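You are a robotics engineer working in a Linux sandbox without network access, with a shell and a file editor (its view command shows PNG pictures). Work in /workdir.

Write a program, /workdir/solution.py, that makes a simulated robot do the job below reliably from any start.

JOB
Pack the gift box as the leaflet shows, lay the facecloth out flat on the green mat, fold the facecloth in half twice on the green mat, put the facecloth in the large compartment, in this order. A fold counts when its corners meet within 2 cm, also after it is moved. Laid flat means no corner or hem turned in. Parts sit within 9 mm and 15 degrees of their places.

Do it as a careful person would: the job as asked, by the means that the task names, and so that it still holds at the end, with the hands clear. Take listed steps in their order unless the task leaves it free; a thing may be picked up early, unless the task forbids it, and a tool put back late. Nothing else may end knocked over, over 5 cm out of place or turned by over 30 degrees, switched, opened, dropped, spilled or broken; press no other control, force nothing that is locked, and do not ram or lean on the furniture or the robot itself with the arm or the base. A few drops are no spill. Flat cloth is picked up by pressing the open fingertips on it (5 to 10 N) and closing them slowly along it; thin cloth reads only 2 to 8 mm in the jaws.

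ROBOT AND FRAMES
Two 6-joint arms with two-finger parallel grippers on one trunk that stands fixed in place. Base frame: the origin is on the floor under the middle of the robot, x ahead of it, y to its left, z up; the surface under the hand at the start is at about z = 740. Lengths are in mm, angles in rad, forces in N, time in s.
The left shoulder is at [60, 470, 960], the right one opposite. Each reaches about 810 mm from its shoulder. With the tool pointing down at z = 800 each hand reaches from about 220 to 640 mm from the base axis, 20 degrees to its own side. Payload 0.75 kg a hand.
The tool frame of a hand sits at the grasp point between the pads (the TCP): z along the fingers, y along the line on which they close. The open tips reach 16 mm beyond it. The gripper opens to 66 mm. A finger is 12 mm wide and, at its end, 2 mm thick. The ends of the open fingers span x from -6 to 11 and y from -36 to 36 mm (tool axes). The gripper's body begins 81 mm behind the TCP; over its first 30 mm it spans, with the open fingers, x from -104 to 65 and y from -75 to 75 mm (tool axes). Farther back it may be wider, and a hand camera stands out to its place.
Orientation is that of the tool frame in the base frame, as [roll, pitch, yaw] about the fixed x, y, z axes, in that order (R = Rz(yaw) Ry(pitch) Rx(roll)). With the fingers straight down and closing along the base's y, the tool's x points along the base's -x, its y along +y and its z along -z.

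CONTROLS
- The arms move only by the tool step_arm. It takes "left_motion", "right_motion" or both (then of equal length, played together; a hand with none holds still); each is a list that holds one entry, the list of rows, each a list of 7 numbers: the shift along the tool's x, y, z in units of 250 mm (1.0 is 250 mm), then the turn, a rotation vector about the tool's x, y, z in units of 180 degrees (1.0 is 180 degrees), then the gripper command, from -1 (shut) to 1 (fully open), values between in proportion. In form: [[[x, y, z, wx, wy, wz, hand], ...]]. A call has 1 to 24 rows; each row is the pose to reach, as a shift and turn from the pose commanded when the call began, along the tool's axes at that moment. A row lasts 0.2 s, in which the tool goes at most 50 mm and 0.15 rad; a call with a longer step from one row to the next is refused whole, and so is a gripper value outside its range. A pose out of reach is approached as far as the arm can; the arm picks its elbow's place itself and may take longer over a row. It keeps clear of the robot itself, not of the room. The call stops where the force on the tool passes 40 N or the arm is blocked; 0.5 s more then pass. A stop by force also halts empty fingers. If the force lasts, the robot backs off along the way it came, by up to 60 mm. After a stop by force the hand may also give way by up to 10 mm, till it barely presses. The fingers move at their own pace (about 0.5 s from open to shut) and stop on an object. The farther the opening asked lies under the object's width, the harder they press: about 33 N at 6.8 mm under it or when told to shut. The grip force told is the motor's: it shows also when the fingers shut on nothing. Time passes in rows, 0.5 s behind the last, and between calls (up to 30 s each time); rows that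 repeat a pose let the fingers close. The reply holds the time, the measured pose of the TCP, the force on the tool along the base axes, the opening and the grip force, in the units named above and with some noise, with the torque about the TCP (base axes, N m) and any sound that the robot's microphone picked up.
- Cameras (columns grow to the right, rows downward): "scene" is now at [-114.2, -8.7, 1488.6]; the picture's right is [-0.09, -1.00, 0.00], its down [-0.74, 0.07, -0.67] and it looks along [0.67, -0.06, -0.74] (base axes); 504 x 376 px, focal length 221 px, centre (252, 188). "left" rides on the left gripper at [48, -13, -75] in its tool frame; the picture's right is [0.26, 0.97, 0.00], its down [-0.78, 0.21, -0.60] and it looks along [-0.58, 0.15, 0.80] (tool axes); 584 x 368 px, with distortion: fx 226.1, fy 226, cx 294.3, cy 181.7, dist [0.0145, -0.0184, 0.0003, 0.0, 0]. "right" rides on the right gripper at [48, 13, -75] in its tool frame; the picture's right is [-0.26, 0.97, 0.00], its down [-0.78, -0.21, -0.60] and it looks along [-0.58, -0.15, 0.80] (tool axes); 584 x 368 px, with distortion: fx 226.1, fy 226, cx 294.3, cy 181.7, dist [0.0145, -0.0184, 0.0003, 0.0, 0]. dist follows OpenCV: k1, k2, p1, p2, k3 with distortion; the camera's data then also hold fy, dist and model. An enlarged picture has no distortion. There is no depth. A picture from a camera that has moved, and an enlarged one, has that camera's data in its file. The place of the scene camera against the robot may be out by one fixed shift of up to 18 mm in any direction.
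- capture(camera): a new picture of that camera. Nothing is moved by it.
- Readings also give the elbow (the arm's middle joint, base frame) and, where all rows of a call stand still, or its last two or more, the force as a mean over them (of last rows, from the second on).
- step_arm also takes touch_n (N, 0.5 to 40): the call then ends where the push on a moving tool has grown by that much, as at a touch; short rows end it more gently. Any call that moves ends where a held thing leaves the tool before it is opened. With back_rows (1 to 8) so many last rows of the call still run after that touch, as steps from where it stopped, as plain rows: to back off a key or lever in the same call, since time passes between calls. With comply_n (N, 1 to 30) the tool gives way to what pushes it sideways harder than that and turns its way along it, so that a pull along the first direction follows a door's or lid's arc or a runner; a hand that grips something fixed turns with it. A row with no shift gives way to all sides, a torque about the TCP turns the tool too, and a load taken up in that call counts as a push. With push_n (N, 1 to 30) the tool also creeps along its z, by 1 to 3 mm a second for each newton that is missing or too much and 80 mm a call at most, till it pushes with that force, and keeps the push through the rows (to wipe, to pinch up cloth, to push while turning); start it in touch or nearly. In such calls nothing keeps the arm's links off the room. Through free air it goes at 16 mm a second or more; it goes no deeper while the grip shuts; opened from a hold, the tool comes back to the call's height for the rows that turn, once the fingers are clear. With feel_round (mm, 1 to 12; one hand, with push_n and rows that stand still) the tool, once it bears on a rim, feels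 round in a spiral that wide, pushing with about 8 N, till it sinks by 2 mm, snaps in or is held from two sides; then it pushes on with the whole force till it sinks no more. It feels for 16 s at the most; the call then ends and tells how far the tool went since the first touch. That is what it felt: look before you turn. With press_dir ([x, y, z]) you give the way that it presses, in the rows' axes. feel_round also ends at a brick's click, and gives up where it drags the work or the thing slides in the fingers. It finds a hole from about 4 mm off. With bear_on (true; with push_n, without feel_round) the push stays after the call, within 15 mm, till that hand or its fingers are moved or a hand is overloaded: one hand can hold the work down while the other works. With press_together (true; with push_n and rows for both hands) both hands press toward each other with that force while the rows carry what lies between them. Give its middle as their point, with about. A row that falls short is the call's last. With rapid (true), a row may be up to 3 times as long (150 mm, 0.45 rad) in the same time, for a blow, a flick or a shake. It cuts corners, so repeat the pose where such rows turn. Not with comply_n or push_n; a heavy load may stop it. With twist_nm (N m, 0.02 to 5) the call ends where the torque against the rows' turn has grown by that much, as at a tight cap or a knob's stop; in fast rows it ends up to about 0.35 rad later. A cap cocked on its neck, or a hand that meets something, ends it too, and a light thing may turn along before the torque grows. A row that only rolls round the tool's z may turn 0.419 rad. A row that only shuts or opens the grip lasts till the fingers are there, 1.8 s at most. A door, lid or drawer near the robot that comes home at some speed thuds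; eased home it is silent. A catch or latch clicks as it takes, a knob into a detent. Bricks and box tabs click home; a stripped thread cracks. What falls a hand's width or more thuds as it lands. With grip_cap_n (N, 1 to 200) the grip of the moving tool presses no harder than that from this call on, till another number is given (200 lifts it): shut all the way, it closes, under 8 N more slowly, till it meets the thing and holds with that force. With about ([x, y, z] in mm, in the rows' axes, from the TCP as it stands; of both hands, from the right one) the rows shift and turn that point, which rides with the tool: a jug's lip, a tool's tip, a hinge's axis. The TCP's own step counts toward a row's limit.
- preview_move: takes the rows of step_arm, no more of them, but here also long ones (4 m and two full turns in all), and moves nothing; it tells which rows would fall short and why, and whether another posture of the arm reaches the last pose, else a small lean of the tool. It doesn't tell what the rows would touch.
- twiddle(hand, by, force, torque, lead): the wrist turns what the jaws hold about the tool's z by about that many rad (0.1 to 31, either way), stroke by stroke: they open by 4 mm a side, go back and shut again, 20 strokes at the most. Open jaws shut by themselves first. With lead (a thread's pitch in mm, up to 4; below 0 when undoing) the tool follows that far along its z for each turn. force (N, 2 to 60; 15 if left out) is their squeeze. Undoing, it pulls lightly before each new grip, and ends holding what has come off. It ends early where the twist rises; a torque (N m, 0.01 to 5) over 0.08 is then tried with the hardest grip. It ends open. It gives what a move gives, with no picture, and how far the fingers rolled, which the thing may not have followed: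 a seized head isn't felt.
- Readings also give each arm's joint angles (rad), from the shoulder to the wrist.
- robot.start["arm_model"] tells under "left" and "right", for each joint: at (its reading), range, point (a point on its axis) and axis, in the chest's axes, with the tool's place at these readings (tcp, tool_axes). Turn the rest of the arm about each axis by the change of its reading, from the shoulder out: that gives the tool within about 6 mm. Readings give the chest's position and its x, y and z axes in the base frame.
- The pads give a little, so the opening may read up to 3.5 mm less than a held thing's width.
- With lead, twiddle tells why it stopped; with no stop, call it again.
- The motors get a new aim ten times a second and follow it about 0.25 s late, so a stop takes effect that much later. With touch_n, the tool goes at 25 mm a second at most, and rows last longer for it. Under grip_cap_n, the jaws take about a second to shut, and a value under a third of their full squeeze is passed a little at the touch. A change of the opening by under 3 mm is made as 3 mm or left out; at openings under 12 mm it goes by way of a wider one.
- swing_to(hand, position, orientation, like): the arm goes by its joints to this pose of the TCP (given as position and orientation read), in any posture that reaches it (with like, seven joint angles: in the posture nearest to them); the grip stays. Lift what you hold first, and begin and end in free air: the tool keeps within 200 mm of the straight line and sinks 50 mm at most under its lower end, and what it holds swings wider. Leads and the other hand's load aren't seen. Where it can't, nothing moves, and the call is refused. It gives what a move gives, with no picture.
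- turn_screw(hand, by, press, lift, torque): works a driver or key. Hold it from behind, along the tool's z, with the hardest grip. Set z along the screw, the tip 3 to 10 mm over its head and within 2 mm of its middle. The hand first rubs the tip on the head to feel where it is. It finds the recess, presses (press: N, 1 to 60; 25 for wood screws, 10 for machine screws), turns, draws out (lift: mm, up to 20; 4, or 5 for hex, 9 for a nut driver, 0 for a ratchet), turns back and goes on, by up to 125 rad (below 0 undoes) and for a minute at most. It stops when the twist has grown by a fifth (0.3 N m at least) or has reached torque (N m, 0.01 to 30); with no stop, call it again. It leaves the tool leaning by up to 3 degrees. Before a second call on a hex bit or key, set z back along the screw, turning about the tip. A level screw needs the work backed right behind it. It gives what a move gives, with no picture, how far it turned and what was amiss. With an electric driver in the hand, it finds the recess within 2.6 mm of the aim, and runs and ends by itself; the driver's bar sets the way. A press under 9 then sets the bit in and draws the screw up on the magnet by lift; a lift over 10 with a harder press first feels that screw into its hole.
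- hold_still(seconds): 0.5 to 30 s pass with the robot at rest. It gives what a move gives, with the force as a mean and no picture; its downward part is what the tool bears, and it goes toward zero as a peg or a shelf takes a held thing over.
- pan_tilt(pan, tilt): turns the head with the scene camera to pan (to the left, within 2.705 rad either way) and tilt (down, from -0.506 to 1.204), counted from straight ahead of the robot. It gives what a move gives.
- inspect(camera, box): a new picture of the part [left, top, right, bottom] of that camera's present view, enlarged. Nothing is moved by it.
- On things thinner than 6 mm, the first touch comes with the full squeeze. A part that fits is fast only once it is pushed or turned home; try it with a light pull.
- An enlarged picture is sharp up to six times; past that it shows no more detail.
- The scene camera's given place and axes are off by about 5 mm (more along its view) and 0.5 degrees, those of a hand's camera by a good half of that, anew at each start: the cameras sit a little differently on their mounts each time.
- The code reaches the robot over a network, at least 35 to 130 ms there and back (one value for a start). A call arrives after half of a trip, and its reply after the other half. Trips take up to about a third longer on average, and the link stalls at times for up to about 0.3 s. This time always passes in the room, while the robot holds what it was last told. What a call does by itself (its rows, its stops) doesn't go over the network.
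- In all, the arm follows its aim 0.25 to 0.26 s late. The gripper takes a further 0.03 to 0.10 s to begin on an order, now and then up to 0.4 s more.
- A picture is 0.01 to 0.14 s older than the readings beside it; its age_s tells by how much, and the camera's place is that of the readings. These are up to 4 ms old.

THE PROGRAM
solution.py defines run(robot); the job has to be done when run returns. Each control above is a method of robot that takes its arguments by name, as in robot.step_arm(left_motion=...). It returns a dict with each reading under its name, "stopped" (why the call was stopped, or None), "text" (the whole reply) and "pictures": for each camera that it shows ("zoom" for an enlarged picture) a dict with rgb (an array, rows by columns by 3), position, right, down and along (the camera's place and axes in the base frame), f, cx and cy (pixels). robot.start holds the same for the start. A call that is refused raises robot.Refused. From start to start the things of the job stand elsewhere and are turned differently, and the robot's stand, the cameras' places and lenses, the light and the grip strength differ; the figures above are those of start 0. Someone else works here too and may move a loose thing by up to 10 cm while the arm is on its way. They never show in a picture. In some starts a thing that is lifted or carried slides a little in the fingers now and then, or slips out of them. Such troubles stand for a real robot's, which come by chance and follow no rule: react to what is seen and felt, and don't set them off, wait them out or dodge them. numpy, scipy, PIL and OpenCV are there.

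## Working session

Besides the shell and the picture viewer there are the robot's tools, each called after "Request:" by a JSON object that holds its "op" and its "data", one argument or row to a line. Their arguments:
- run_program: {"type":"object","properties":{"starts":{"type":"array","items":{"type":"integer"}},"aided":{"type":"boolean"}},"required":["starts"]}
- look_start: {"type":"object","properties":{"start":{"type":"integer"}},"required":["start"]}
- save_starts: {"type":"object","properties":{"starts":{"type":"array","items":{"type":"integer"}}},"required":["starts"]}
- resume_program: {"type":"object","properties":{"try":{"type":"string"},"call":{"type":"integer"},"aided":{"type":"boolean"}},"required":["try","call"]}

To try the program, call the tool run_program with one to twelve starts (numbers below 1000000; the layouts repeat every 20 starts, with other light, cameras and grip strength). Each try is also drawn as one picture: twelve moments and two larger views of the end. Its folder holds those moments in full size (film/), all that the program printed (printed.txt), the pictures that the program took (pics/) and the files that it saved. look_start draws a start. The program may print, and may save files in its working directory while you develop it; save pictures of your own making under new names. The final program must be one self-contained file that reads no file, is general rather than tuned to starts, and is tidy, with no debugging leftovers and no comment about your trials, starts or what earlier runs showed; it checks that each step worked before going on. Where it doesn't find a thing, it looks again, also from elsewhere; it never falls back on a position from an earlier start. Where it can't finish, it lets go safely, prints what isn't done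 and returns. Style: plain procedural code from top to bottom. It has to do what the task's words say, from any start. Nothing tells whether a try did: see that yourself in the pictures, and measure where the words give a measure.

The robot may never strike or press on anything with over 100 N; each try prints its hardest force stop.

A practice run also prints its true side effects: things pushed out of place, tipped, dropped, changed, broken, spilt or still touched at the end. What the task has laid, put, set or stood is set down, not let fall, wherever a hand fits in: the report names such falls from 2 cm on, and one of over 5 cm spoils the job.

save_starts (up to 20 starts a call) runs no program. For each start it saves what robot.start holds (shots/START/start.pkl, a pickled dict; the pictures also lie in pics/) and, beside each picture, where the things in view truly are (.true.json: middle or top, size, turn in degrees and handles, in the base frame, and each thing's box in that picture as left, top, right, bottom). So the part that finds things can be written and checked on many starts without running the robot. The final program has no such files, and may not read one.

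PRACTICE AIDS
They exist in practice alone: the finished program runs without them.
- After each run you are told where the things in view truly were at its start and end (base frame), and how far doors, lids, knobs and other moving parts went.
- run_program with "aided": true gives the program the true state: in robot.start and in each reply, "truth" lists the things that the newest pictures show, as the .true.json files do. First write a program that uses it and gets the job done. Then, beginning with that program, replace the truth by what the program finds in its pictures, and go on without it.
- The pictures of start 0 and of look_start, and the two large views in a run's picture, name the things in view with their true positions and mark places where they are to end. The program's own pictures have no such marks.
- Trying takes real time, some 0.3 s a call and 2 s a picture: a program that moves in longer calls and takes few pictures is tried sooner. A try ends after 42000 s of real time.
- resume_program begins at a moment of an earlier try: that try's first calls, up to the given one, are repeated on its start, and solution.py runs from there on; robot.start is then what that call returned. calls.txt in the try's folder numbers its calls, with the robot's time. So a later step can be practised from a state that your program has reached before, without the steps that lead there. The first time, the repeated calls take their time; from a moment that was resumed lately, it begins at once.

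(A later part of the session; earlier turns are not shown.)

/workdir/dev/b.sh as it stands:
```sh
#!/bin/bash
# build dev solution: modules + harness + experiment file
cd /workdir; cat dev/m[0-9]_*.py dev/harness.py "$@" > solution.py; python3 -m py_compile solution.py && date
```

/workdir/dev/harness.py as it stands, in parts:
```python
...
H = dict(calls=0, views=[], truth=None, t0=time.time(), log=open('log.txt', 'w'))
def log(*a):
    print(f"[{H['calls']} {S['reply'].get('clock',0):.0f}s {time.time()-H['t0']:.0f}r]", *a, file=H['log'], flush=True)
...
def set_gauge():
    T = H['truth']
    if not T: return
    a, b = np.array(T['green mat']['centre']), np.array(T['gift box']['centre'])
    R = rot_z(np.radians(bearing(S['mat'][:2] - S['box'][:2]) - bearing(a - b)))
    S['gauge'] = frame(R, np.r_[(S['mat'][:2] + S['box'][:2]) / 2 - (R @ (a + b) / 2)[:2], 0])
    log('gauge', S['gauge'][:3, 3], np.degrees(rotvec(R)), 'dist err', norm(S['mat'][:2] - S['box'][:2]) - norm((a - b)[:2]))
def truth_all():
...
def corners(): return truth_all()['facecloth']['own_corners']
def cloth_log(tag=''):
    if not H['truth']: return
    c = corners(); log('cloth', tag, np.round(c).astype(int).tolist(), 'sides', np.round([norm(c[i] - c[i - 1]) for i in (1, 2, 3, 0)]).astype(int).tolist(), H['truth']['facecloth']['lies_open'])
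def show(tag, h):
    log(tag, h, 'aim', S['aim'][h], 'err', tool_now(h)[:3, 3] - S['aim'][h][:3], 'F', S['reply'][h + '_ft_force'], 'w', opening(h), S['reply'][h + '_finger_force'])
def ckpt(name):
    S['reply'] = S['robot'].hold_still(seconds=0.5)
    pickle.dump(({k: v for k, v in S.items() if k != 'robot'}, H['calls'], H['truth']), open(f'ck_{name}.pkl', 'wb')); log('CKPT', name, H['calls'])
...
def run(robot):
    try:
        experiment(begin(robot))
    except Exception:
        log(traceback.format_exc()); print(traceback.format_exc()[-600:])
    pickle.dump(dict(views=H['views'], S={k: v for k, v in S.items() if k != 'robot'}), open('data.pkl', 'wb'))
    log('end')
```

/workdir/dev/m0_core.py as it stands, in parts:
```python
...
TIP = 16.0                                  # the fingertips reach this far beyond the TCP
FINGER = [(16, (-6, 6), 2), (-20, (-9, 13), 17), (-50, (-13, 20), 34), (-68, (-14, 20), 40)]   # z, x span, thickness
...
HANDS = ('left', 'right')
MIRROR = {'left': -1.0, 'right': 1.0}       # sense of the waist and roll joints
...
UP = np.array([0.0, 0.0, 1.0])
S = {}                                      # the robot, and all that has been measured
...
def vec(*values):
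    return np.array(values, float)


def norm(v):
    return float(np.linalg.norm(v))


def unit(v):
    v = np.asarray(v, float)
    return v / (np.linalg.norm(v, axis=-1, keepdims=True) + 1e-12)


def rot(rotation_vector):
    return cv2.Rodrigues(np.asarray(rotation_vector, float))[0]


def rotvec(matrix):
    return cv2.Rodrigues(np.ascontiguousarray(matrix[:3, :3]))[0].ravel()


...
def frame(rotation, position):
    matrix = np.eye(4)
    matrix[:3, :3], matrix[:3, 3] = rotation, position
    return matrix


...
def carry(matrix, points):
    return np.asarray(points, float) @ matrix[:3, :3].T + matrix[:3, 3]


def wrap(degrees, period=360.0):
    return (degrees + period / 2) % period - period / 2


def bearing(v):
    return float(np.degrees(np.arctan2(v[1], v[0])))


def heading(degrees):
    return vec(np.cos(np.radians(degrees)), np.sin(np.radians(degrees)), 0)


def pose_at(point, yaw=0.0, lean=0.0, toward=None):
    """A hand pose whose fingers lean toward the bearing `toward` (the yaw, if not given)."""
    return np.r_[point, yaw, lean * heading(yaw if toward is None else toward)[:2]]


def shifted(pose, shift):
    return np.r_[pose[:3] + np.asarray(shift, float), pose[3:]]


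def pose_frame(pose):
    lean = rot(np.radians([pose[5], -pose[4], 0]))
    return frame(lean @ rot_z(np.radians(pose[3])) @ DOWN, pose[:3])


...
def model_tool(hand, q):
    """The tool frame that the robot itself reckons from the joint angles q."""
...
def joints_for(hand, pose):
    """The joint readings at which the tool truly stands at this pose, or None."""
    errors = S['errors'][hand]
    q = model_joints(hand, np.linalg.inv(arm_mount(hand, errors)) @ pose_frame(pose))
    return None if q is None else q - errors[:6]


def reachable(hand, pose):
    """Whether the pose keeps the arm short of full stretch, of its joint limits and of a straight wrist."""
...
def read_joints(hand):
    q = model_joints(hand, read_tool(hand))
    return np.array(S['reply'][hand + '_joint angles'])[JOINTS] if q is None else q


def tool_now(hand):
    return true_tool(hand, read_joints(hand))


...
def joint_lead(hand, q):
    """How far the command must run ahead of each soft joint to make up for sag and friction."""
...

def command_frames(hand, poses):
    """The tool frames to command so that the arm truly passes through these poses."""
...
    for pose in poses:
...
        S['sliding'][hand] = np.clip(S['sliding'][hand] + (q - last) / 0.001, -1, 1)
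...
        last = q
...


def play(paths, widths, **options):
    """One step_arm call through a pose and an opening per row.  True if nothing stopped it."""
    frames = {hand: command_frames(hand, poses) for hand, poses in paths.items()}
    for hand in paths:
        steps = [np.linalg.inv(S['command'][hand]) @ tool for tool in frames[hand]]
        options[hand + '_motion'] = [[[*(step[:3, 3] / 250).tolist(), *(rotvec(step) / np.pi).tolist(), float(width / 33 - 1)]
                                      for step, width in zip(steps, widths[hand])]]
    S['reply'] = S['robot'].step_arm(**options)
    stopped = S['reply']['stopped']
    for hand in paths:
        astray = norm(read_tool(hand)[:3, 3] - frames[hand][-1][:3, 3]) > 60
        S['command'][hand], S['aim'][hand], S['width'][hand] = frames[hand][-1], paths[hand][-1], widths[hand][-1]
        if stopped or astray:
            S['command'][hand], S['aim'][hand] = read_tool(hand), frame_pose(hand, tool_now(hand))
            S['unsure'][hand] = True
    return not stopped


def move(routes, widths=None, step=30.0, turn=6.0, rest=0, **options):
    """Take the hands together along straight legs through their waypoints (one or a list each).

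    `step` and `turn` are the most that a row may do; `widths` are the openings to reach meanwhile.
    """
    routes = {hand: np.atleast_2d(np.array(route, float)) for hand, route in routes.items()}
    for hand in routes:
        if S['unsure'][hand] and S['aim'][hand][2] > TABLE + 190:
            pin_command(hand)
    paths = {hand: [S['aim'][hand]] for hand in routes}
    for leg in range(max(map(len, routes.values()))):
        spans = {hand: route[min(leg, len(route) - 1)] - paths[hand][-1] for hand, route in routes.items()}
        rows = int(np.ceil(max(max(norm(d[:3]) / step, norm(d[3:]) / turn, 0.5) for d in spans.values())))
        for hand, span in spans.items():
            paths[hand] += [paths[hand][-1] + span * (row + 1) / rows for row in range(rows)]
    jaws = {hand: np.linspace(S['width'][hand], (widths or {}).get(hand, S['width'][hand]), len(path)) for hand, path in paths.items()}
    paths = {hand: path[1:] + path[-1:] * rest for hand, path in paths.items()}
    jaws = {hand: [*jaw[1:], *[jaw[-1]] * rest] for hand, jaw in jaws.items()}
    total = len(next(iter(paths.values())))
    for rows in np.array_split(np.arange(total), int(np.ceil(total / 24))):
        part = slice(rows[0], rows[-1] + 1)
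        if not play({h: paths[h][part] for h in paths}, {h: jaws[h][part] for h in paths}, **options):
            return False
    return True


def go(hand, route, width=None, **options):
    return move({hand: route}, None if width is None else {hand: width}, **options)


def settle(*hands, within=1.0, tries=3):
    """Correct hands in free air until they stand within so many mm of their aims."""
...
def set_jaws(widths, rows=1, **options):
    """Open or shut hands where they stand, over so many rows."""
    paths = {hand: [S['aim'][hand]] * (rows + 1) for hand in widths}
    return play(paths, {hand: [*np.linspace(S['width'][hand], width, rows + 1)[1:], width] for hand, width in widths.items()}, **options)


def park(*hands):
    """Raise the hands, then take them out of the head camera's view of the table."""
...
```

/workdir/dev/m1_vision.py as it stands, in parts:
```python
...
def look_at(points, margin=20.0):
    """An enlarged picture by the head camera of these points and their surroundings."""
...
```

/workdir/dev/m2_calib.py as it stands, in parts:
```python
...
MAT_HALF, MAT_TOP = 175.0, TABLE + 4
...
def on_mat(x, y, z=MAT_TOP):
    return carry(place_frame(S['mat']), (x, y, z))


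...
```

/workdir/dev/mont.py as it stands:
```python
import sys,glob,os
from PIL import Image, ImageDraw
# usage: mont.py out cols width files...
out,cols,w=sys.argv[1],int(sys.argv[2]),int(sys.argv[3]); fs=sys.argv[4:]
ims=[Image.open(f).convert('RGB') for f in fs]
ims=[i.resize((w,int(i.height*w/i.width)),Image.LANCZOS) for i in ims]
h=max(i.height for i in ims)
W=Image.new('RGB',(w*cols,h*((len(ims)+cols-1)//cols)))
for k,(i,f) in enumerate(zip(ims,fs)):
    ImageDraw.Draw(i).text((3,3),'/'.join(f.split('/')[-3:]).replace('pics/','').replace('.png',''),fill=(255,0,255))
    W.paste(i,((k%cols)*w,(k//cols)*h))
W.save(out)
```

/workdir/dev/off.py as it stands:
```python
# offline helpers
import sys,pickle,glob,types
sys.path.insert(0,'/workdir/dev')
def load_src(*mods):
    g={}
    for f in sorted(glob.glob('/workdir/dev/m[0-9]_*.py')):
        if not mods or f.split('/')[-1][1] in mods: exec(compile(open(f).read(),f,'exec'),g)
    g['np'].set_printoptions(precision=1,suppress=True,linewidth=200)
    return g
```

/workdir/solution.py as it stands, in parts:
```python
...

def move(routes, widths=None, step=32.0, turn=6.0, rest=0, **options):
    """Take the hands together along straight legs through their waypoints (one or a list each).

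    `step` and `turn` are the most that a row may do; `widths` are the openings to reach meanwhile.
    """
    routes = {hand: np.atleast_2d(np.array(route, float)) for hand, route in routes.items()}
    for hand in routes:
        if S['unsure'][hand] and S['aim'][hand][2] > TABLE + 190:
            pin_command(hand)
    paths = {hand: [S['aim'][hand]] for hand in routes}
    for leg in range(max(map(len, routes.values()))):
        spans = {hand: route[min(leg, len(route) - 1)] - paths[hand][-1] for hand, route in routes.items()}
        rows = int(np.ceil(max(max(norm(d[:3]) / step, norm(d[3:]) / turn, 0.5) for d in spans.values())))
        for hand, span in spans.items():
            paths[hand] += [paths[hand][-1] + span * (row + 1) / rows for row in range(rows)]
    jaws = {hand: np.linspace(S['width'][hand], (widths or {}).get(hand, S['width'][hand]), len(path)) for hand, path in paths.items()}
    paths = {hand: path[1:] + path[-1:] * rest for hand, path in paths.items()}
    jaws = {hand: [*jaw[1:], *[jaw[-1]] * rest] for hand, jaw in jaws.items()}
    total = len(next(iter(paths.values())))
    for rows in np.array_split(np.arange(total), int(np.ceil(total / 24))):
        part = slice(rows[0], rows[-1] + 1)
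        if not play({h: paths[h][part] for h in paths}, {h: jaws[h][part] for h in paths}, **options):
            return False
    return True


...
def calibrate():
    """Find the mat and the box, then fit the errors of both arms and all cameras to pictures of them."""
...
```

Request:
{"op": "run_program", "data": {
  "starts": [0,1,5,11],
  "aided": true
}}

```text
start 0: the program ran to its end; ended at 27 s after 20 calls; force stops 0; side effects: none; picture: runs/006_start0/film.png
truly, at the start (base frame, mm): gift box middle [451.0, -225.0, 760.0], turned -90.0 degrees; squid can middle [551.0, -403.0, 790.0], turned -120.0 degrees; meat loaf can middle [382.0, -421.0, 790.0], turned -83.0 degrees; bean can middle [462.0, -380.0, 790.0], turned 61.0 degrees; soap pack middle [494.0, -493.0, 790.0], turned -87.0 degrees; candle pack middle [337.0, -525.0, 801.0], turned -93.0 degrees; coffee pack middle [580.0, -493.0, 791.0], turned -88.0 degrees; biscuit pack middle [429.0, -528.0, 796.0], turned 3.0 degrees; facecloth middle [440.0, 68.0, 768.0], its own corners [[410.0, 137.0, 756.0], [469.0, 82.0, 746.0], [485.0, 137.0, 767.0], [342.0, -16.0, 747.0]], 21% lying open; green mat top [446.0, 97.0, 744.0], turned -89.0 degrees; large compartment top [384.0, -225.0, 743.0], turned -90.0 degrees; green mat middle [446.0, 97.0, 742.0], turned -89.0 degrees; gift goods board middle [451.0, -445.0, 743.0], turned -90.0 degrees
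truly, at the end (base frame, mm): gift box middle [451.0, -225.0, 760.0], turned -90.0 degrees; squid can middle [551.0, -403.0, 790.0], turned -120.0 degrees; meat loaf can middle [382.0, -421.0, 790.0], turned -83.0 degrees; bean can middle [462.0, -380.0, 790.0], turned 61.0 degrees; soap pack middle [494.0, -493.0, 790.0], turned -87.0 degrees; candle pack middle [337.0, -525.0, 801.0], turned -93.0 degrees; coffee pack middle [580.0, -493.0, 791.0], turned -88.0 degrees; biscuit pack middle [429.0, -528.0, 796.0], turned 3.0 degrees; facecloth middle [440.0, 68.0, 768.0], its own corners [[410.0, 137.0, 756.0], [469.0, 82.0, 746.0], [485.0, 137.0, 767.0], [342.0, -16.0, 747.0]], 21% lying open; green mat top [446.0, 97.0, 744.0], turned -89.0 degrees; large compartment top [384.0, -225.0, 743.0], turned -90.0 degrees; green mat middle [446.0, 97.0, 742.0], turned -89.0 degrees; gift leaflet middle [778.0, -134.0, 873.0], turned -95.0 degrees; orange lead middle [867.0, 172.0, 749.0]; gift goods board middle [451.0, -445.0, 743.0], turned -90.0 degrees
olution.py", line 276, in move
    if not play({h: paths[h][part] for h in paths}, {h: jaws[h][part] for h in paths}, **options):
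           ~~~~^^^^^^^^^^^^^^^^^^^^^^^^^^^^^^^^^^^^^^^^^^^^^^^^^^^^^^^^^^^^^^^^^^^^^^^^^^^^^^^^^^
  File "solution.py", line 239, in play
    frames = {hand: command_frames(hand, poses) for hand, poses in paths.items()}
                    ~~~~~~~~~~~~~~^^^^^^^^^^^^^
  File "solution.py", line 230, in command_frames
    raise RuntimeError(f'the {hand} hand cannot reach {np.round(pose)}')
RuntimeError: the left hand cannot reach [ 484.   51. 1120.  -46.   18.  -18.]

start 1: the program ran to its end; ended at 27 s after 21 calls; force stops 0; side effects: none; picture: runs/006_start1/film.png
truly, at the start (base frame, mm): gift box middle [451.0, -175.0, 760.0], turned -90.0 degrees; squid can middle [551.0, -353.0, 790.0], turned -120.0 degrees; meat loaf can middle [319.0, -369.0, 790.0], turned 129.0 degrees; bean can middle [417.0, -413.0, 790.0], turned 167.0 degrees; soap pack middle [513.0, -437.0, 790.0], turned 15.0 degrees; candle pack middle [455.0, -528.0, 795.0], turned -26.0 degrees; coffee pack middle [580.0, -443.0, 791.0], turned -88.0 degrees; biscuit pack middle [372.0, -530.0, 790.0], turned 26.0 degrees; facecloth middle [493.0, 79.0, 767.0], its own corners [[404.0, 138.0, 747.0], [523.0, 97.0, 746.0], [498.0, 157.0, 763.0], [429.0, -39.0, 747.0]], 24% lying open; green mat top [456.0, 135.0, 744.0], turned -90.0 degrees; large compartment top [384.0, -175.0, 743.0], turned -90.0 degrees; gift goods board middle [451.0, -395.0, 743.0], turned -90.0 degrees; green mat middle [456.0, 135.0, 742.0], turned -90.0 degrees
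truly, at the end (base frame, mm): gift box middle [451.0, -175.0, 760.0], turned -90.0 degrees; squid can middle [551.0, -353.0, 790.0], turned -120.0 degrees; meat loaf can middle [319.0, -369.0, 790.0], turned 129.0 degrees; bean can middle [417.0, -413.0, 790.0], turned 167.0 degrees; soap pack middle [513.0, -437.0, 790.0], turned 15.0 degrees; candle pack middle [455.0, -528.0, 795.0], turned -26.0 degrees; coffee pack middle [580.0, -443.0, 791.0], turned -88.0 degrees; biscuit pack middle [372.0, -530.0, 790.0], turned 26.0 degrees; facecloth middle [493.0, 79.0, 767.0], its own corners [[404.0, 138.0, 747.0], [523.0, 97.0, 746.0], [498.0, 157.0, 763.0], [429.0, -39.0, 747.0]], 24% lying open; green mat top [456.0, 135.0, 744.0], turned -90.0 degrees; large compartment top [384.0, -175.0, 743.0], turned -90.0 degrees; green mat middle [456.0, 135.0, 742.0], turned -90.0 degrees; gift leaflet middle [774.0, -70.0, 873.0], turned -81.0 degrees; orange lead middle [867.0, 222.0, 749.0]
h][part] for h in paths}, **options):
           ~~~~^^^^^^^^^^^^^^^^^^^^^^^^^^^^^^^^^^^^^^^^^^^^^^^^^^^^^^^^^^^^^^^^^^^^^^^^^^^^^^^^^^
  File "solution.py", line 244, in play
    S['reply'] = S['robot'].step_arm(**options)
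                 ~~~~~~~~~~~~~~~~~~~^^^^^^^^^^^
  File "solution.py", line 740, in f
    x = getattr(s.r, n)(**k); s.see(x)
           ~~~~~~~~~~~~^^
Refused: row 1 steps farther than a row can; nothing moved

start 5: the program ran to its end; ended at 116 s after 62 calls; force stops 0; side effects: none; picture: runs/006_start5/film.png
truly, at the start (base frame, mm): gift box middle [451.0, -125.0, 760.0], turned -90.0 degrees; squid can middle [551.0, -303.0, 790.0], turned -120.0 degrees; meat loaf can middle [308.0, -327.0, 790.0], turned 1.0 degrees; bean can middle [451.0, -303.0, 790.0], turned -40.0 degrees; soap pack middle [407.0, -479.0, 784.0], turned -112.0 degrees; candle pack middle [321.0, -411.0, 801.0], turned -161.0 degrees; coffee pack middle [580.0, -393.0, 791.0], turned -88.0 degrees; biscuit pack middle [429.0, -384.0, 796.0], turned -68.0 degrees; facecloth middle [417.0, 147.0, 767.0], its own corners [[412.0, 219.0, 760.0], [452.0, 153.0, 746.0], [485.0, 192.0, 764.0], [286.0, 95.0, 751.0]], 22% lying open; green mat top [441.0, 228.0, 744.0], turned -93.0 degrees; large compartment top [384.0, -125.0, 743.0], turned -90.0 degrees; gift goods board middle [451.0, -345.0, 743.0], turned -90.0 degrees; green mat middle [441.0, 228.0, 742.0], turned -93.0 degrees
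truly, at the end (base frame, mm): gift box middle [451.0, -125.0, 760.0], turned -90.0 degrees; squid can middle [551.0, -303.0, 790.0], turned -120.0 degrees; meat loaf can middle [308.0, -327.0, 790.0], turned 1.0 degrees; bean can middle [451.0, -303.0, 790.0], turned -40.0 degrees; soap pack middle [407.0, -479.0, 784.0], turned -112.0 degrees; candle pack middle [321.0, -411.0, 801.0], turned -161.0 degrees; coffee pack middle [580.0, -393.0, 791.0], turned -88.0 degrees; biscuit pack middle [429.0, -384.0, 796.0], turned -68.0 degrees; facecloth middle [413.0, 230.0, 757.0], its own corners [[468.0, 243.0, 756.0], [560.0, 220.0, 747.0], [386.0, 221.0, 747.0], [220.0, 240.0, 727.0]], 44% lying open; green mat top [441.0, 228.0, 744.0], turned -93.0 degrees; large compartment top [384.0, -125.0, 743.0], turned -90.0 degrees

start 11: the program ran to its end; ended at 27 s after 20 calls; force stops 0; side effects: none; picture: runs/006_start11/film.png
truly, at the start (base frame, mm): gift box middle [473.0, -223.0, 760.0], turned -90.0 degrees; squid can middle [551.0, -403.0, 790.0], turned -120.0 degrees; meat loaf can middle [357.0, -464.0, 790.0], turned -12.0 degrees; bean can middle [334.0, -381.0, 790.0], turned -2.0 degrees; soap pack middle [441.0, -484.0, 790.0], turned -125.0 degrees; candle pack middle [319.0, -574.0, 795.0], turned -165.0 degrees; coffee pack middle [580.0, -493.0, 791.0], turned -88.0 degrees; biscuit pack middle [419.0, -579.0, 790.0], turned -169.0 degrees; facecloth middle [409.0, 73.0, 764.0], its own corners [[402.0, 159.0, 758.0], [446.0, 90.0, 746.0], [501.0, 20.0, 747.0], [296.0, 36.0, 747.0]], 28% lying open; green mat top [451.0, 93.0, 744.0], turned -89.0 degrees; large compartment top [406.0, -223.0, 743.0],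 turned -90.0 degrees; green mat middle [451.0, 93.0, 742.0], turned -89.0 degrees; gift goods board middle [451.0, -445.0, 743.0], turned -90.0 degrees
truly, at the end (base frame, mm): gift box middle [473.0, -223.0, 760.0], turned -90.0 degrees; squid can middle [551.0, -403.0, 790.0], turned -120.0 degrees; meat loaf can middle [357.0, -464.0, 790.0], turned -12.0 degrees; bean can middle [334.0, -381.0, 790.0], turned -2.0 degrees; soap pack middle [441.0, -484.0, 790.0], turned -125.0 degrees; candle pack middle [319.0, -574.0, 795.0], turned -165.0 degrees; coffee pack middle [580.0, -493.0, 791.0], turned -88.0 degrees; biscuit pack middle [419.0, -579.0, 790.0], turned -169.0 degrees; facecloth middle [409.0, 73.0, 764.0], its own corners [[402.0, 159.0, 758.0], [446.0, 90.0, 746.0], [501.0, 20.0, 747.0], [296.0, 36.0, 747.0]], 28% lying open; large compartment top [406.0, -223.0, 743.0], turned -90.0 degrees; green mat middle [451.0, 93.0, 742.0], turned -89.0 degrees; gift leaflet middle [773.0, -115.0, 873.0], turned -87.0 degrees; orange lead middle [867.0, 172.0, 749.0]; gift goods board middle [451.0, -445.0, 743.0], turned -90.0 degrees; green lead middle [867.0, 234.0, 749.0]
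olution.py", line 276, in move
    if not play({h: paths[h][part] for h in paths}, {h: jaws[h][part] for h in paths}, **options):
           ~~~~^^^^^^^^^^^^^^^^^^^^^^^^^^^^^^^^^^^^^^^^^^^^^^^^^^^^^^^^^^^^^^^^^^^^^^^^^^^^^^^^^^
  File "solution.py", line 239, in play
    frames = {hand: command_frames(hand, poses) for hand, poses in paths.items()}
                    ~~~~~~~~~~~~~~^^^^^^^^^^^^^
  File "solution.py", line 230, in command_frames
    raise RuntimeError(f'the {hand} hand cannot reach {np.round(pose)}')
RuntimeError: the left hand cannot reach [ 490.   52. 1120.  -45.   17.  -17.]
```

```bash
cd /workdir; python3 - <<'E'
p='/workdir/dev/m0_core.py'; s=open(p).read()
a=s.index("def command_frames"); b=s.index("def play(")
s=s[:a]+'''def command_frames(hand, poses):
    """The tool frames to command so that the arm truly passes through these poses."""
    frames, last = [S['command'][hand]], read_joints(hand)
    for pose in poses:
        while (q := joints_for(hand, pose)) is None:
            pose = shifted(pose, 3 * unit(S['shoulder'][hand] - pose[:3]))
        S['sliding'][hand] = np.clip(S['sliding'][hand] + (q - last) / 0.001, -1, 1)
        step = np.linalg.inv(frames[-1]) @ model_tool(hand, q + joint_lead(hand, q))
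        share = 1 / max(1, norm(step[:3, 3]) / ROW_SHIFT, norm(rotvec(step)) / ROW_TURN)
        frames.append(frames[-1] @ frame(rot(share * rotvec(step)), share * step[:3, 3]))
        last = q
    return frames[1:]


'''+s[b:]
s=s.replace("HANDS = (","ROW_SHIFT, ROW_TURN = 49.0, 0.145             # the most that one row may do\nHANDS = (",1)
s=s.replace("def move(routes, widths=None, step=32.0, turn=6.0,","def move(routes, widths=None, step=30.0, turn=6.0,")
open(p,'w').write(s)
E
cat runs/006_start5/log.txt; tail -3 runs/006_start5/calls.txt; python3 dev/mont.py v/a.png 4 480 $(ls runs/006_start5/pics/*.png | tail -n 7)
```

```text
[38 67s 57r] calib 0.16205609682630198
[38 67s 57r] gauge [-1.3  0.2  0. ] [0.  0.  0.1] dist err 0.10811166396820227
[38 67s 57r] [-0.9 -0.2 -0.1  1.7  0.9 -0.5] [-1.9 -0.6  2.1] [-0.   0.2] [ 0.5 -2.1  3.2] [-0.2 -0.1  0. ]
[38 67s 57r] [-0.4 -0.2  0.3  1.7 -0.2 -2.4] [ 0.5 -1.3  0.3] [-0.1 -0.2] [ 1.4 -1.3 -5.2] [ 0.  -0.1 -0. ]
[39 69s 58r] CKPT cal 39
[40 69s 58r] cloth  [[410, 220, 760], [450, 154, 746], [483, 193, 764], [285, 96, 751]] sides [78, 54, 222, 177] 0.22
[43 75s 62r] low left aim [301.2 102.5 770.   21.8   0.    0. ] err [ 1.2 -1.2  1.4] F [0.2, -0.1, 1.7] w 44.0 0.0
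[44 76s 64r] press left aim [301.2 102.5 753.   21.8   0.    0. ] err [ 1.3 -1.2  9.4] F [-7.4, 11.9, 21.6] w 44.0 0.1
[45 83s 82r] shut left aim [301.2 102.5 753.   21.8   0.    0. ] err [ 1.6 -1.   9.3] F [-1.8, 6.4, 22.3] w 5.0 7.4
[46 83s 83r] cloth  [[410, 220, 759], [450, 154, 746], [484, 193, 763], [288, 97, 751]] sides [78, 54, 219, 174] 0.21
[47 88s 94r] hang left aim [ 349.3  233.  1170.   -40.     0.     0. ] err [-0.6 -0.5  2.8] F [-5.5, 3.8, -5.5] w 2.2 31.7
[48 89s 96r] CKPT hang 48
[50 92s 105r] cloth -130 [[379, 281, 905], [302, 187, 790], [275, 218, 945], [361, 245, 1158]] sides [167, 160, 231, 256] 0.14
[52 95s 111r] cloth -70 [[306, 256, 904], [379, 184, 779], [339, 164, 933], [344, 249, 1161]] sides [162, 160, 243, 260] 0.13
[54 98s 117r] cloth -10 [[306, 211, 901], [411, 251, 775], [399, 166, 927], [339, 234, 1161]] sides [169, 175, 251, 263] 0.13
[56 100s 123r] cloth 50 [[371, 186, 902], [353, 290, 773], [421, 271, 926], [340, 228, 1161]] sides [167, 169, 252, 264] 0.13
[59 112s 149r] cloth laid [[466, 244, 757], [558, 221, 747], [384, 222, 747], [199, 243, 790]] sides [95, 174, 191, 269] 0.43
[62 116s 154r] cloth released [[466, 244, 756], [558, 221, 747], [384, 222, 747], [218, 241, 727]] sides [95, 174, 168, 250] 0.44
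[62 116s 154r] end
60 112.7 s step_arm
61 116.3 s step_arm
62 116.3 s inspect
```

View /workdir/v/a.png

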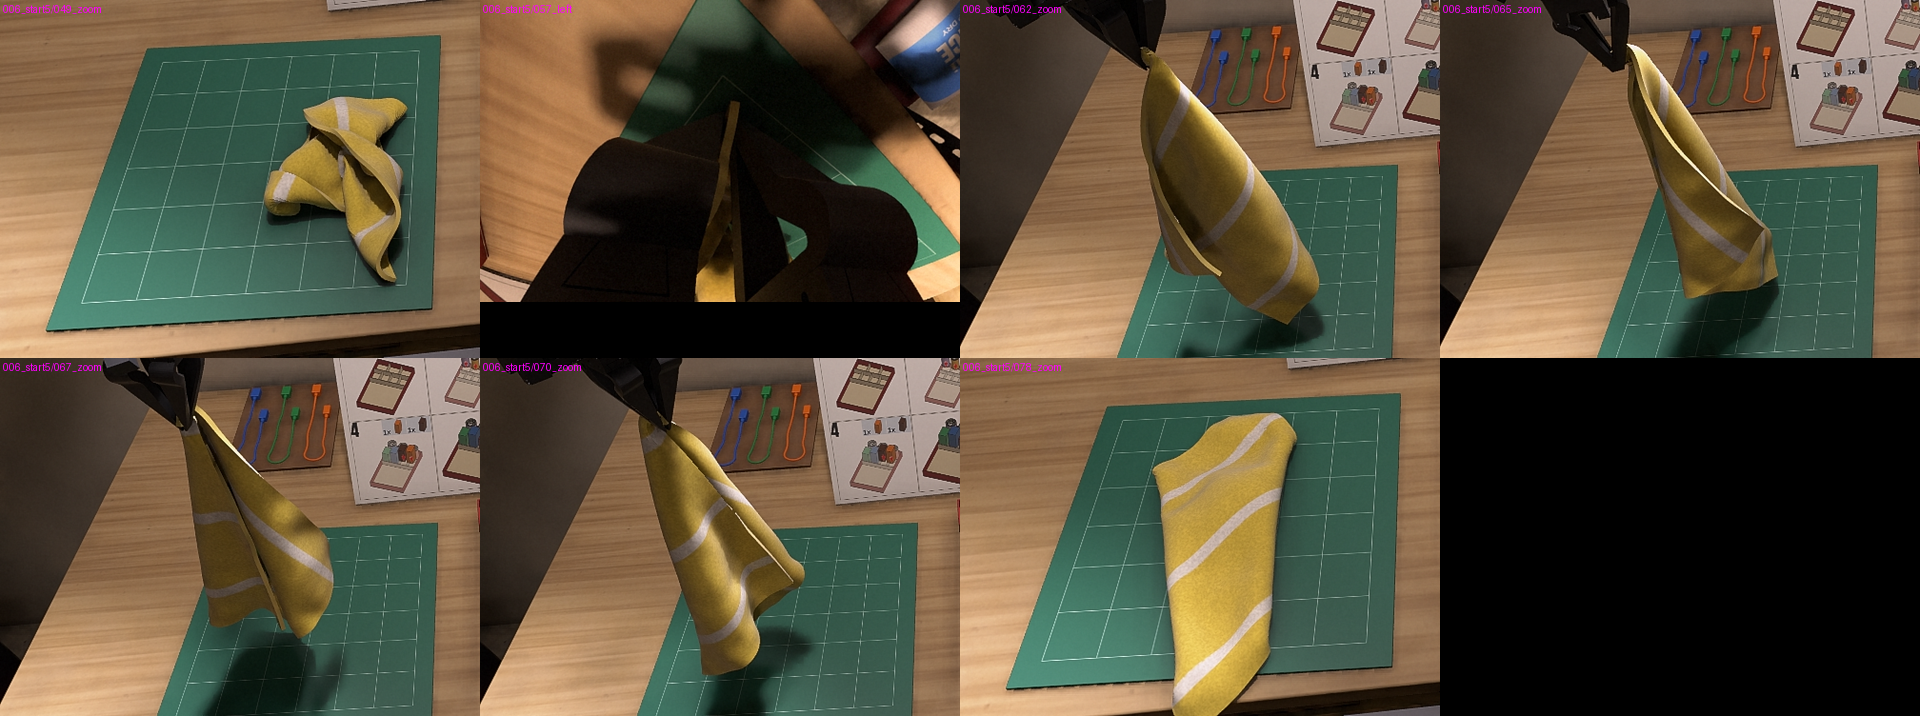

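```bash
cd /workdir
python3 - <<'E'
p='/workdir/dev/m0_core.py'; s=open(p).read()
s=s.replace("        if stopped or astray:","        if stopped or astray or 'push_n' in options:")
open(p,'w').write(s)
E
cat > dev/x_common.py <<'E'

def hold_pose(hand, point, yaw, lean=0, toward=None):
    """pose with the fingertips at point; leans radially as far as needed"""
    base = lean * heading(yaw if toward is None else toward)
    out = unit((point - S['shoulder'][hand]) * (1, 1, 0))
    for extra in range(0, 80, 3):
        pose = np.r_[point, yaw, (base + extra * out)[:2]]
        pose = shifted(pose, -TIP * pose_frame(pose)[:3, 2])
        if reachable(hand, pose): return pose
    raise RuntimeError(f'no reach {hand} {point}')
def pinch_pose(hand, point, closing):
    out = bearing(point - S['shoulder'][hand])
    yaw = out + wrap(closing + 90 - out, 180)
    for lean in range(0, 46, 3):
        pose = pose_at(vec(point[0], point[1], MAT_TOP + 6 * np.sin(np.radians(lean))), yaw, lean)
        pose = shifted(pose, -TIP * pose_frame(pose)[:3, 2])
        if reachable(hand, pose) and reachable(hand, shifted(pose, 70 * UP)): return pose
    return None
def press_shut(hand, force=6, rows=6):
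    d = (pose_frame(S['aim'][hand])[:3, :3].T @ -UP).tolist()
    w = S['width'][hand]
    play({hand: [S['aim'][hand]] * (rows + 4)}, {hand: [w, w, w, *np.linspace(w, 0, rows + 1)[1:], 0]}, push_n=force, press_dir=d)
def pinch(hand, pose, width=44, approach=60, force=6, low=7):
    go(hand, [shifted(pose, (approach + 40) * UP), shifted(pose, approach * UP)], width); settle(hand, within=3, tries=1)
    go(hand, shifted(pose, low * UP), step=15); show('low', hand)
    press_shut(hand, force); show('shut', hand)
def snapmat(tag):
    H['tag'] = tag; v = look_at([on_mat(x, y) for x in (-MAT_HALF, MAT_HALF) for y in (-MAT_HALF, MAT_HALF)], 70); cloth_log(tag); return v
def calib_or_resume(resumed):
    if not resumed:
        log('calib', calibrate()); set_gauge(); ckpt('cal')
def tips(hand): return carry(tool_now(hand), (0, 0, TIP))
E
cat > dev/x1.py <<'E'
def experiment(resumed):
    calib_or_resume(resumed)
    snapmat('start')
    c=corners(); ctr=truth_all()['facecloth']['centre']
    k=np.argmax([norm((x-ctr)[:2]) for x in c]); d=unit((ctr-c[k])*(1,1,0))
    pinch('left',pinch_pose('left',c[k]+18*d,bearing(d)+90),36); cloth_log()
    yaw=-60
    go('left',[shifted(S['aim']['left'],(0,0,120)),hold_pose('left',on_mat(-90,-130,MAT_TOP+410),yaw)],step=30); show('hang','left')
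    go('left',[hold_pose('left',on_mat(-85,-110,MAT_TOP+370),yaw),hold_pose('left',on_mat(-70,0,MAT_TOP+270),yaw),hold_pose('left',on_mat(-40,200,MAT_TOP+130),yaw)],step=25)
    snapmat('strip')
    c=corners(); C=c[(k+2)%4]; d=unit((tips('left')-C)*(1,1,0))
    pinch('right',pinch_pose('right',C+20*d,bearing(d)+90),44); cloth_log()
    ckpt('diag')
    def pair(x,h,half,y0=50,lean=30): return {'left':hold_pose('left',on_mat(x,y0+half,MAT_TOP+h),-90,lean),'right':hold_pose('right',on_mat(x,y0-half,MAT_TOP+h),85,lean)}
    go('right',shifted(S['aim']['right'],(0,0,60)))
    move(pair(-20,260,150)); move(pair(10,230,175)); show('st','left'); show('st','right')
    H['tag']='tent'; look_at([tips('left'),tips('right'),on_mat(0,0)],60); cloth_log('tent')
    ps=[pair(0,180,175),pair(-70,90,175),pair(-150,25,175,lean=20)]
    move({h:[p[h] for p in ps] for h in HANDS},step=20)
    set_jaws({'left':30,'right':30}); move({h:shifted(S['aim'][h],(-30,0,80)) for h in HANDS}); park(*HANDS)
    snapmat('tri'); ckpt('tri')
E
dev/b.sh dev/x_common.py dev/x1.py
```

```text
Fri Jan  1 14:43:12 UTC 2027
```

Request:
{"op": "run_program", "data": {
  "starts": [0,1,5,11],
  "aided": true
}}

```text
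start 0: the program ran to its end; ended at 128 s after 64 calls; force stops 0; side effects: none; picture: runs/007_start0/film.png
truly, at the start (base frame, mm): gift box middle [451.0, -225.0, 760.0], turned -90.0 degrees; squid can middle [551.0, -403.0, 790.0], turned -120.0 degrees; meat loaf can middle [382.0, -421.0, 790.0], turned -83.0 degrees; bean can middle [462.0, -380.0, 790.0], turned 61.0 degrees; soap pack middle [494.0, -493.0, 790.0], turned -87.0 degrees; candle pack middle [337.0, -525.0, 801.0], turned -93.0 degrees; coffee pack middle [580.0, -493.0, 791.0], turned -88.0 degrees; biscuit pack middle [429.0, -528.0, 796.0], turned 3.0 degrees; facecloth middle [440.0, 68.0, 768.0], its own corners [[410.0, 137.0, 756.0], [469.0, 82.0, 746.0], [485.0, 137.0, 767.0], [342.0, -16.0, 747.0]], 21% lying open; green mat top [446.0, 97.0, 744.0], turned -89.0 degrees; large compartment top [384.0, -225.0, 743.0], turned -90.0 degrees; green mat middle [446.0, 97.0, 742.0], turned -89.0 degrees; gift goods board middle [451.0, -445.0, 743.0], turned -90.0 degrees
truly, at the end (base frame, mm): gift box middle [451.0, -225.0, 760.0], turned -90.0 degrees; squid can middle [551.0, -403.0, 790.0], turned -120.0 degrees; meat loaf can middle [382.0, -421.0, 790.0], turned -83.0 degrees; bean can middle [462.0, -380.0, 790.0], turned 61.0 degrees; soap pack middle [494.0, -493.0, 790.0], turned -87.0 degrees; candle pack middle [337.0, -525.0, 801.0], turned -93.0 degrees; coffee pack middle [580.0, -493.0, 791.0], turned -88.0 degrees; biscuit pack middle [429.0, -528.0, 796.0], turned 3.0 degrees; facecloth middle [293.0, 185.0, 759.0], its own corners [[392.0, 150.0, 747.0], [343.0, 24.0, 748.0], [355.0, 204.0, 753.0], [296.0, 279.0, 779.0]],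 32% lying open; green mat top [446.0, 97.0, 744.0], turned -89.0 degrees; large compartment top [384.0, -225.0, 743.0], turned -90.0 degrees; gift goods board middle [451.0, -445.0, 743.0], turned -90.0 degrees

start 1: the program ran to its end; ended at 71 s after 40 calls; force stops 0; side effects: none; picture: runs/007_start1/film.png
truly, at the start (base frame, mm): gift box middle [451.0, -175.0, 760.0], turned -90.0 degrees; squid can middle [551.0, -353.0, 790.0], turned -120.0 degrees; meat loaf can middle [319.0, -369.0, 790.0], turned 129.0 degrees; bean can middle [417.0, -413.0, 790.0], turned 167.0 degrees; soap pack middle [513.0, -437.0, 790.0], turned 15.0 degrees; candle pack middle [455.0, -528.0, 795.0], turned -26.0 degrees; coffee pack middle [580.0, -443.0, 791.0], turned -88.0 degrees; biscuit pack middle [372.0, -530.0, 790.0], turned 26.0 degrees; facecloth middle [493.0, 79.0, 767.0], its own corners [[404.0, 138.0, 747.0], [523.0, 97.0, 746.0], [498.0, 157.0, 763.0], [429.0, -39.0, 747.0]], 24% lying open; green mat top [456.0, 135.0, 744.0], turned -90.0 degrees; large compartment top [384.0, -175.0, 743.0], turned -90.0 degrees; gift goods board middle [451.0, -395.0, 743.0], turned -90.0 degrees; green mat middle [456.0, 135.0, 742.0], turned -90.0 degrees
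truly, at the end (base frame, mm): gift box middle [451.0, -175.0, 760.0], turned -90.0 degrees; squid can middle [551.0, -353.0, 790.0], turned -120.0 degrees; meat loaf can middle [319.0, -369.0, 790.0], turned 129.0 degrees; bean can middle [417.0, -413.0, 790.0], turned 167.0 degrees; soap pack middle [513.0, -437.0, 790.0], turned 15.0 degrees; candle pack middle [455.0, -528.0, 795.0], turned -26.0 degrees; coffee pack middle [580.0, -443.0, 791.0], turned -88.0 degrees; biscuit pack middle [372.0, -530.0, 790.0], turned 26.0 degrees; facecloth middle [493.0, 79.0, 767.0], its own corners [[404.0, 138.0, 747.0], [523.0, 97.0, 746.0], [498.0, 157.0, 763.0], [429.0, -39.0, 747.0]], 24% lying open; green mat top [456.0, 135.0, 744.0], turned -90.0 degrees; large compartment top [384.0, -175.0, 743.0], turned -90.0 degrees
~~~^^^^^^^^^^^^^^
  File "solution.py", line 838, in experiment
    pinch('left',pinch_pose('left',c[k]+18*d,bearing(d)+90),36); cloth_log()
    ~~~~~^^^^^^^^^^^^^^^^^^^^^^^^^^^^^^^^^^^^^^^^^^^^^^^^^^^^^^
  File "solution.py", line 824, in pinch
    go(hand, [shifted(pose, (approach + 40) * UP), shifted(pose, approach * UP)], width); settle(hand, within=3, tries=1)
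              ~~~~~~~^^^^^^^^^^^^^^^^^^^^^^^^^^^^
  File "solution.py", line 93, in shifted
    return np.r_[pose[:3] + np.asarray(shift, float), pose[3:]]
                 ~~~~^^^^
TypeError: 'NoneType' object is not subscriptable

start 5: the program ran to its end; ended at 135 s after 64 calls; force stops 0; side effects: none; picture: runs/007_start5/film.png
truly, at the start (base frame, mm): gift box middle [451.0, -125.0, 760.0], turned -90.0 degrees; squid can middle [551.0, -303.0, 790.0], turned -120.0 degrees; meat loaf can middle [308.0, -327.0, 790.0], turned 1.0 degrees; bean can middle [451.0, -303.0, 790.0], turned -40.0 degrees; soap pack middle [407.0, -479.0, 784.0], turned -112.0 degrees; candle pack middle [321.0, -411.0, 801.0], turned -161.0 degrees; coffee pack middle [580.0, -393.0, 791.0], turned -88.0 degrees; biscuit pack middle [429.0, -384.0, 796.0], turned -68.0 degrees; facecloth middle [417.0, 147.0, 767.0], its own corners [[412.0, 219.0, 760.0], [452.0, 153.0, 746.0], [485.0, 192.0, 764.0], [286.0, 95.0, 751.0]], 22% lying open; green mat top [441.0, 228.0, 744.0], turned -93.0 degrees; large compartment top [384.0, -125.0, 743.0], turned -90.0 degrees; gift goods board middle [451.0, -345.0, 743.0], turned -90.0 degrees; green mat middle [441.0, 228.0, 742.0], turned -93.0 degrees
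truly, at the end (base frame, mm): gift box middle [451.0, -125.0, 760.0], turned -90.0 degrees; squid can middle [551.0, -303.0, 790.0], turned -120.0 degrees; meat loaf can middle [308.0, -327.0, 790.0], turned 1.0 degrees; bean can middle [451.0, -303.0, 790.0], turned -40.0 degrees; soap pack middle [407.0, -479.0, 784.0], turned -112.0 degrees; candle pack middle [321.0, -411.0, 801.0], turned -161.0 degrees; coffee pack middle [580.0, -393.0, 791.0], turned -88.0 degrees; biscuit pack middle [429.0, -384.0, 796.0], turned -68.0 degrees; facecloth middle [344.0, 278.0, 754.0], its own corners [[405.0, 233.0, 753.0], [267.0, 86.0, 759.0], [414.0, 287.0, 747.0], [290.0, 476.0, 754.0]], 46% lying open; green mat top [441.0, 228.0, 744.0], turned -93.0 degrees; large compartment top [384.0, -125.0, 743.0], turned -90.0 degrees

start 11: the program ran to its end; ended at 130 s after 64 calls; force stops 0; side effects: none; picture: runs/007_start11/film.png
truly, at the start (base frame, mm): gift box middle [473.0, -223.0, 760.0], turned -90.0 degrees; squid can middle [551.0, -403.0, 790.0], turned -120.0 degrees; meat loaf can middle [357.0, -464.0, 790.0], turned -12.0 degrees; bean can middle [334.0, -381.0, 790.0], turned -2.0 degrees; soap pack middle [441.0, -484.0, 790.0], turned -125.0 degrees; candle pack middle [319.0, -574.0, 795.0], turned -165.0 degrees; coffee pack middle [580.0, -493.0, 791.0], turned -88.0 degrees; biscuit pack middle [419.0, -579.0, 790.0], turned -169.0 degrees; facecloth middle [409.0, 73.0, 764.0], its own corners [[402.0, 159.0, 758.0], [446.0, 90.0, 746.0], [501.0, 20.0, 747.0], [296.0, 36.0, 747.0]], 28% lying open; green mat top [451.0, 93.0, 744.0], turned -89.0 degrees; large compartment top [406.0, -223.0, 743.0],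 turned -90.0 degrees; green mat middle [451.0, 93.0, 742.0], turned -89.0 degrees; gift goods board middle [451.0, -445.0, 743.0], turned -90.0 degrees
truly, at the end (base frame, mm): gift box middle [473.0, -223.0, 760.0], turned -90.0 degrees; squid can middle [551.0, -403.0, 790.0], turned -120.0 degrees; meat loaf can middle [357.0, -464.0, 790.0], turned -12.0 degrees; bean can middle [334.0, -381.0, 790.0], turned -2.0 degrees; soap pack middle [441.0, -484.0, 790.0], turned -125.0 degrees; candle pack middle [319.0, -574.0, 795.0], turned -165.0 degrees; coffee pack middle [580.0, -493.0, 791.0], turned -88.0 degrees; biscuit pack middle [419.0, -579.0, 790.0], turned -169.0 degrees; facecloth middle [395.0, 279.0, 757.0], its own corners [[418.0, 273.0, 747.0], [380.0, 134.0, 751.0], [455.0, 365.0, 759.0], [303.0, 353.0, 771.0]], 40% lying open; green mat top [451.0, 93.0, 744.0], turned -89.0 degrees; large compartment top [406.0, -223.0, 743.0], turned -90.0 degrees; gift goods board middle [451.0, -445.0, 743.0], turned -90.0 degrees
```

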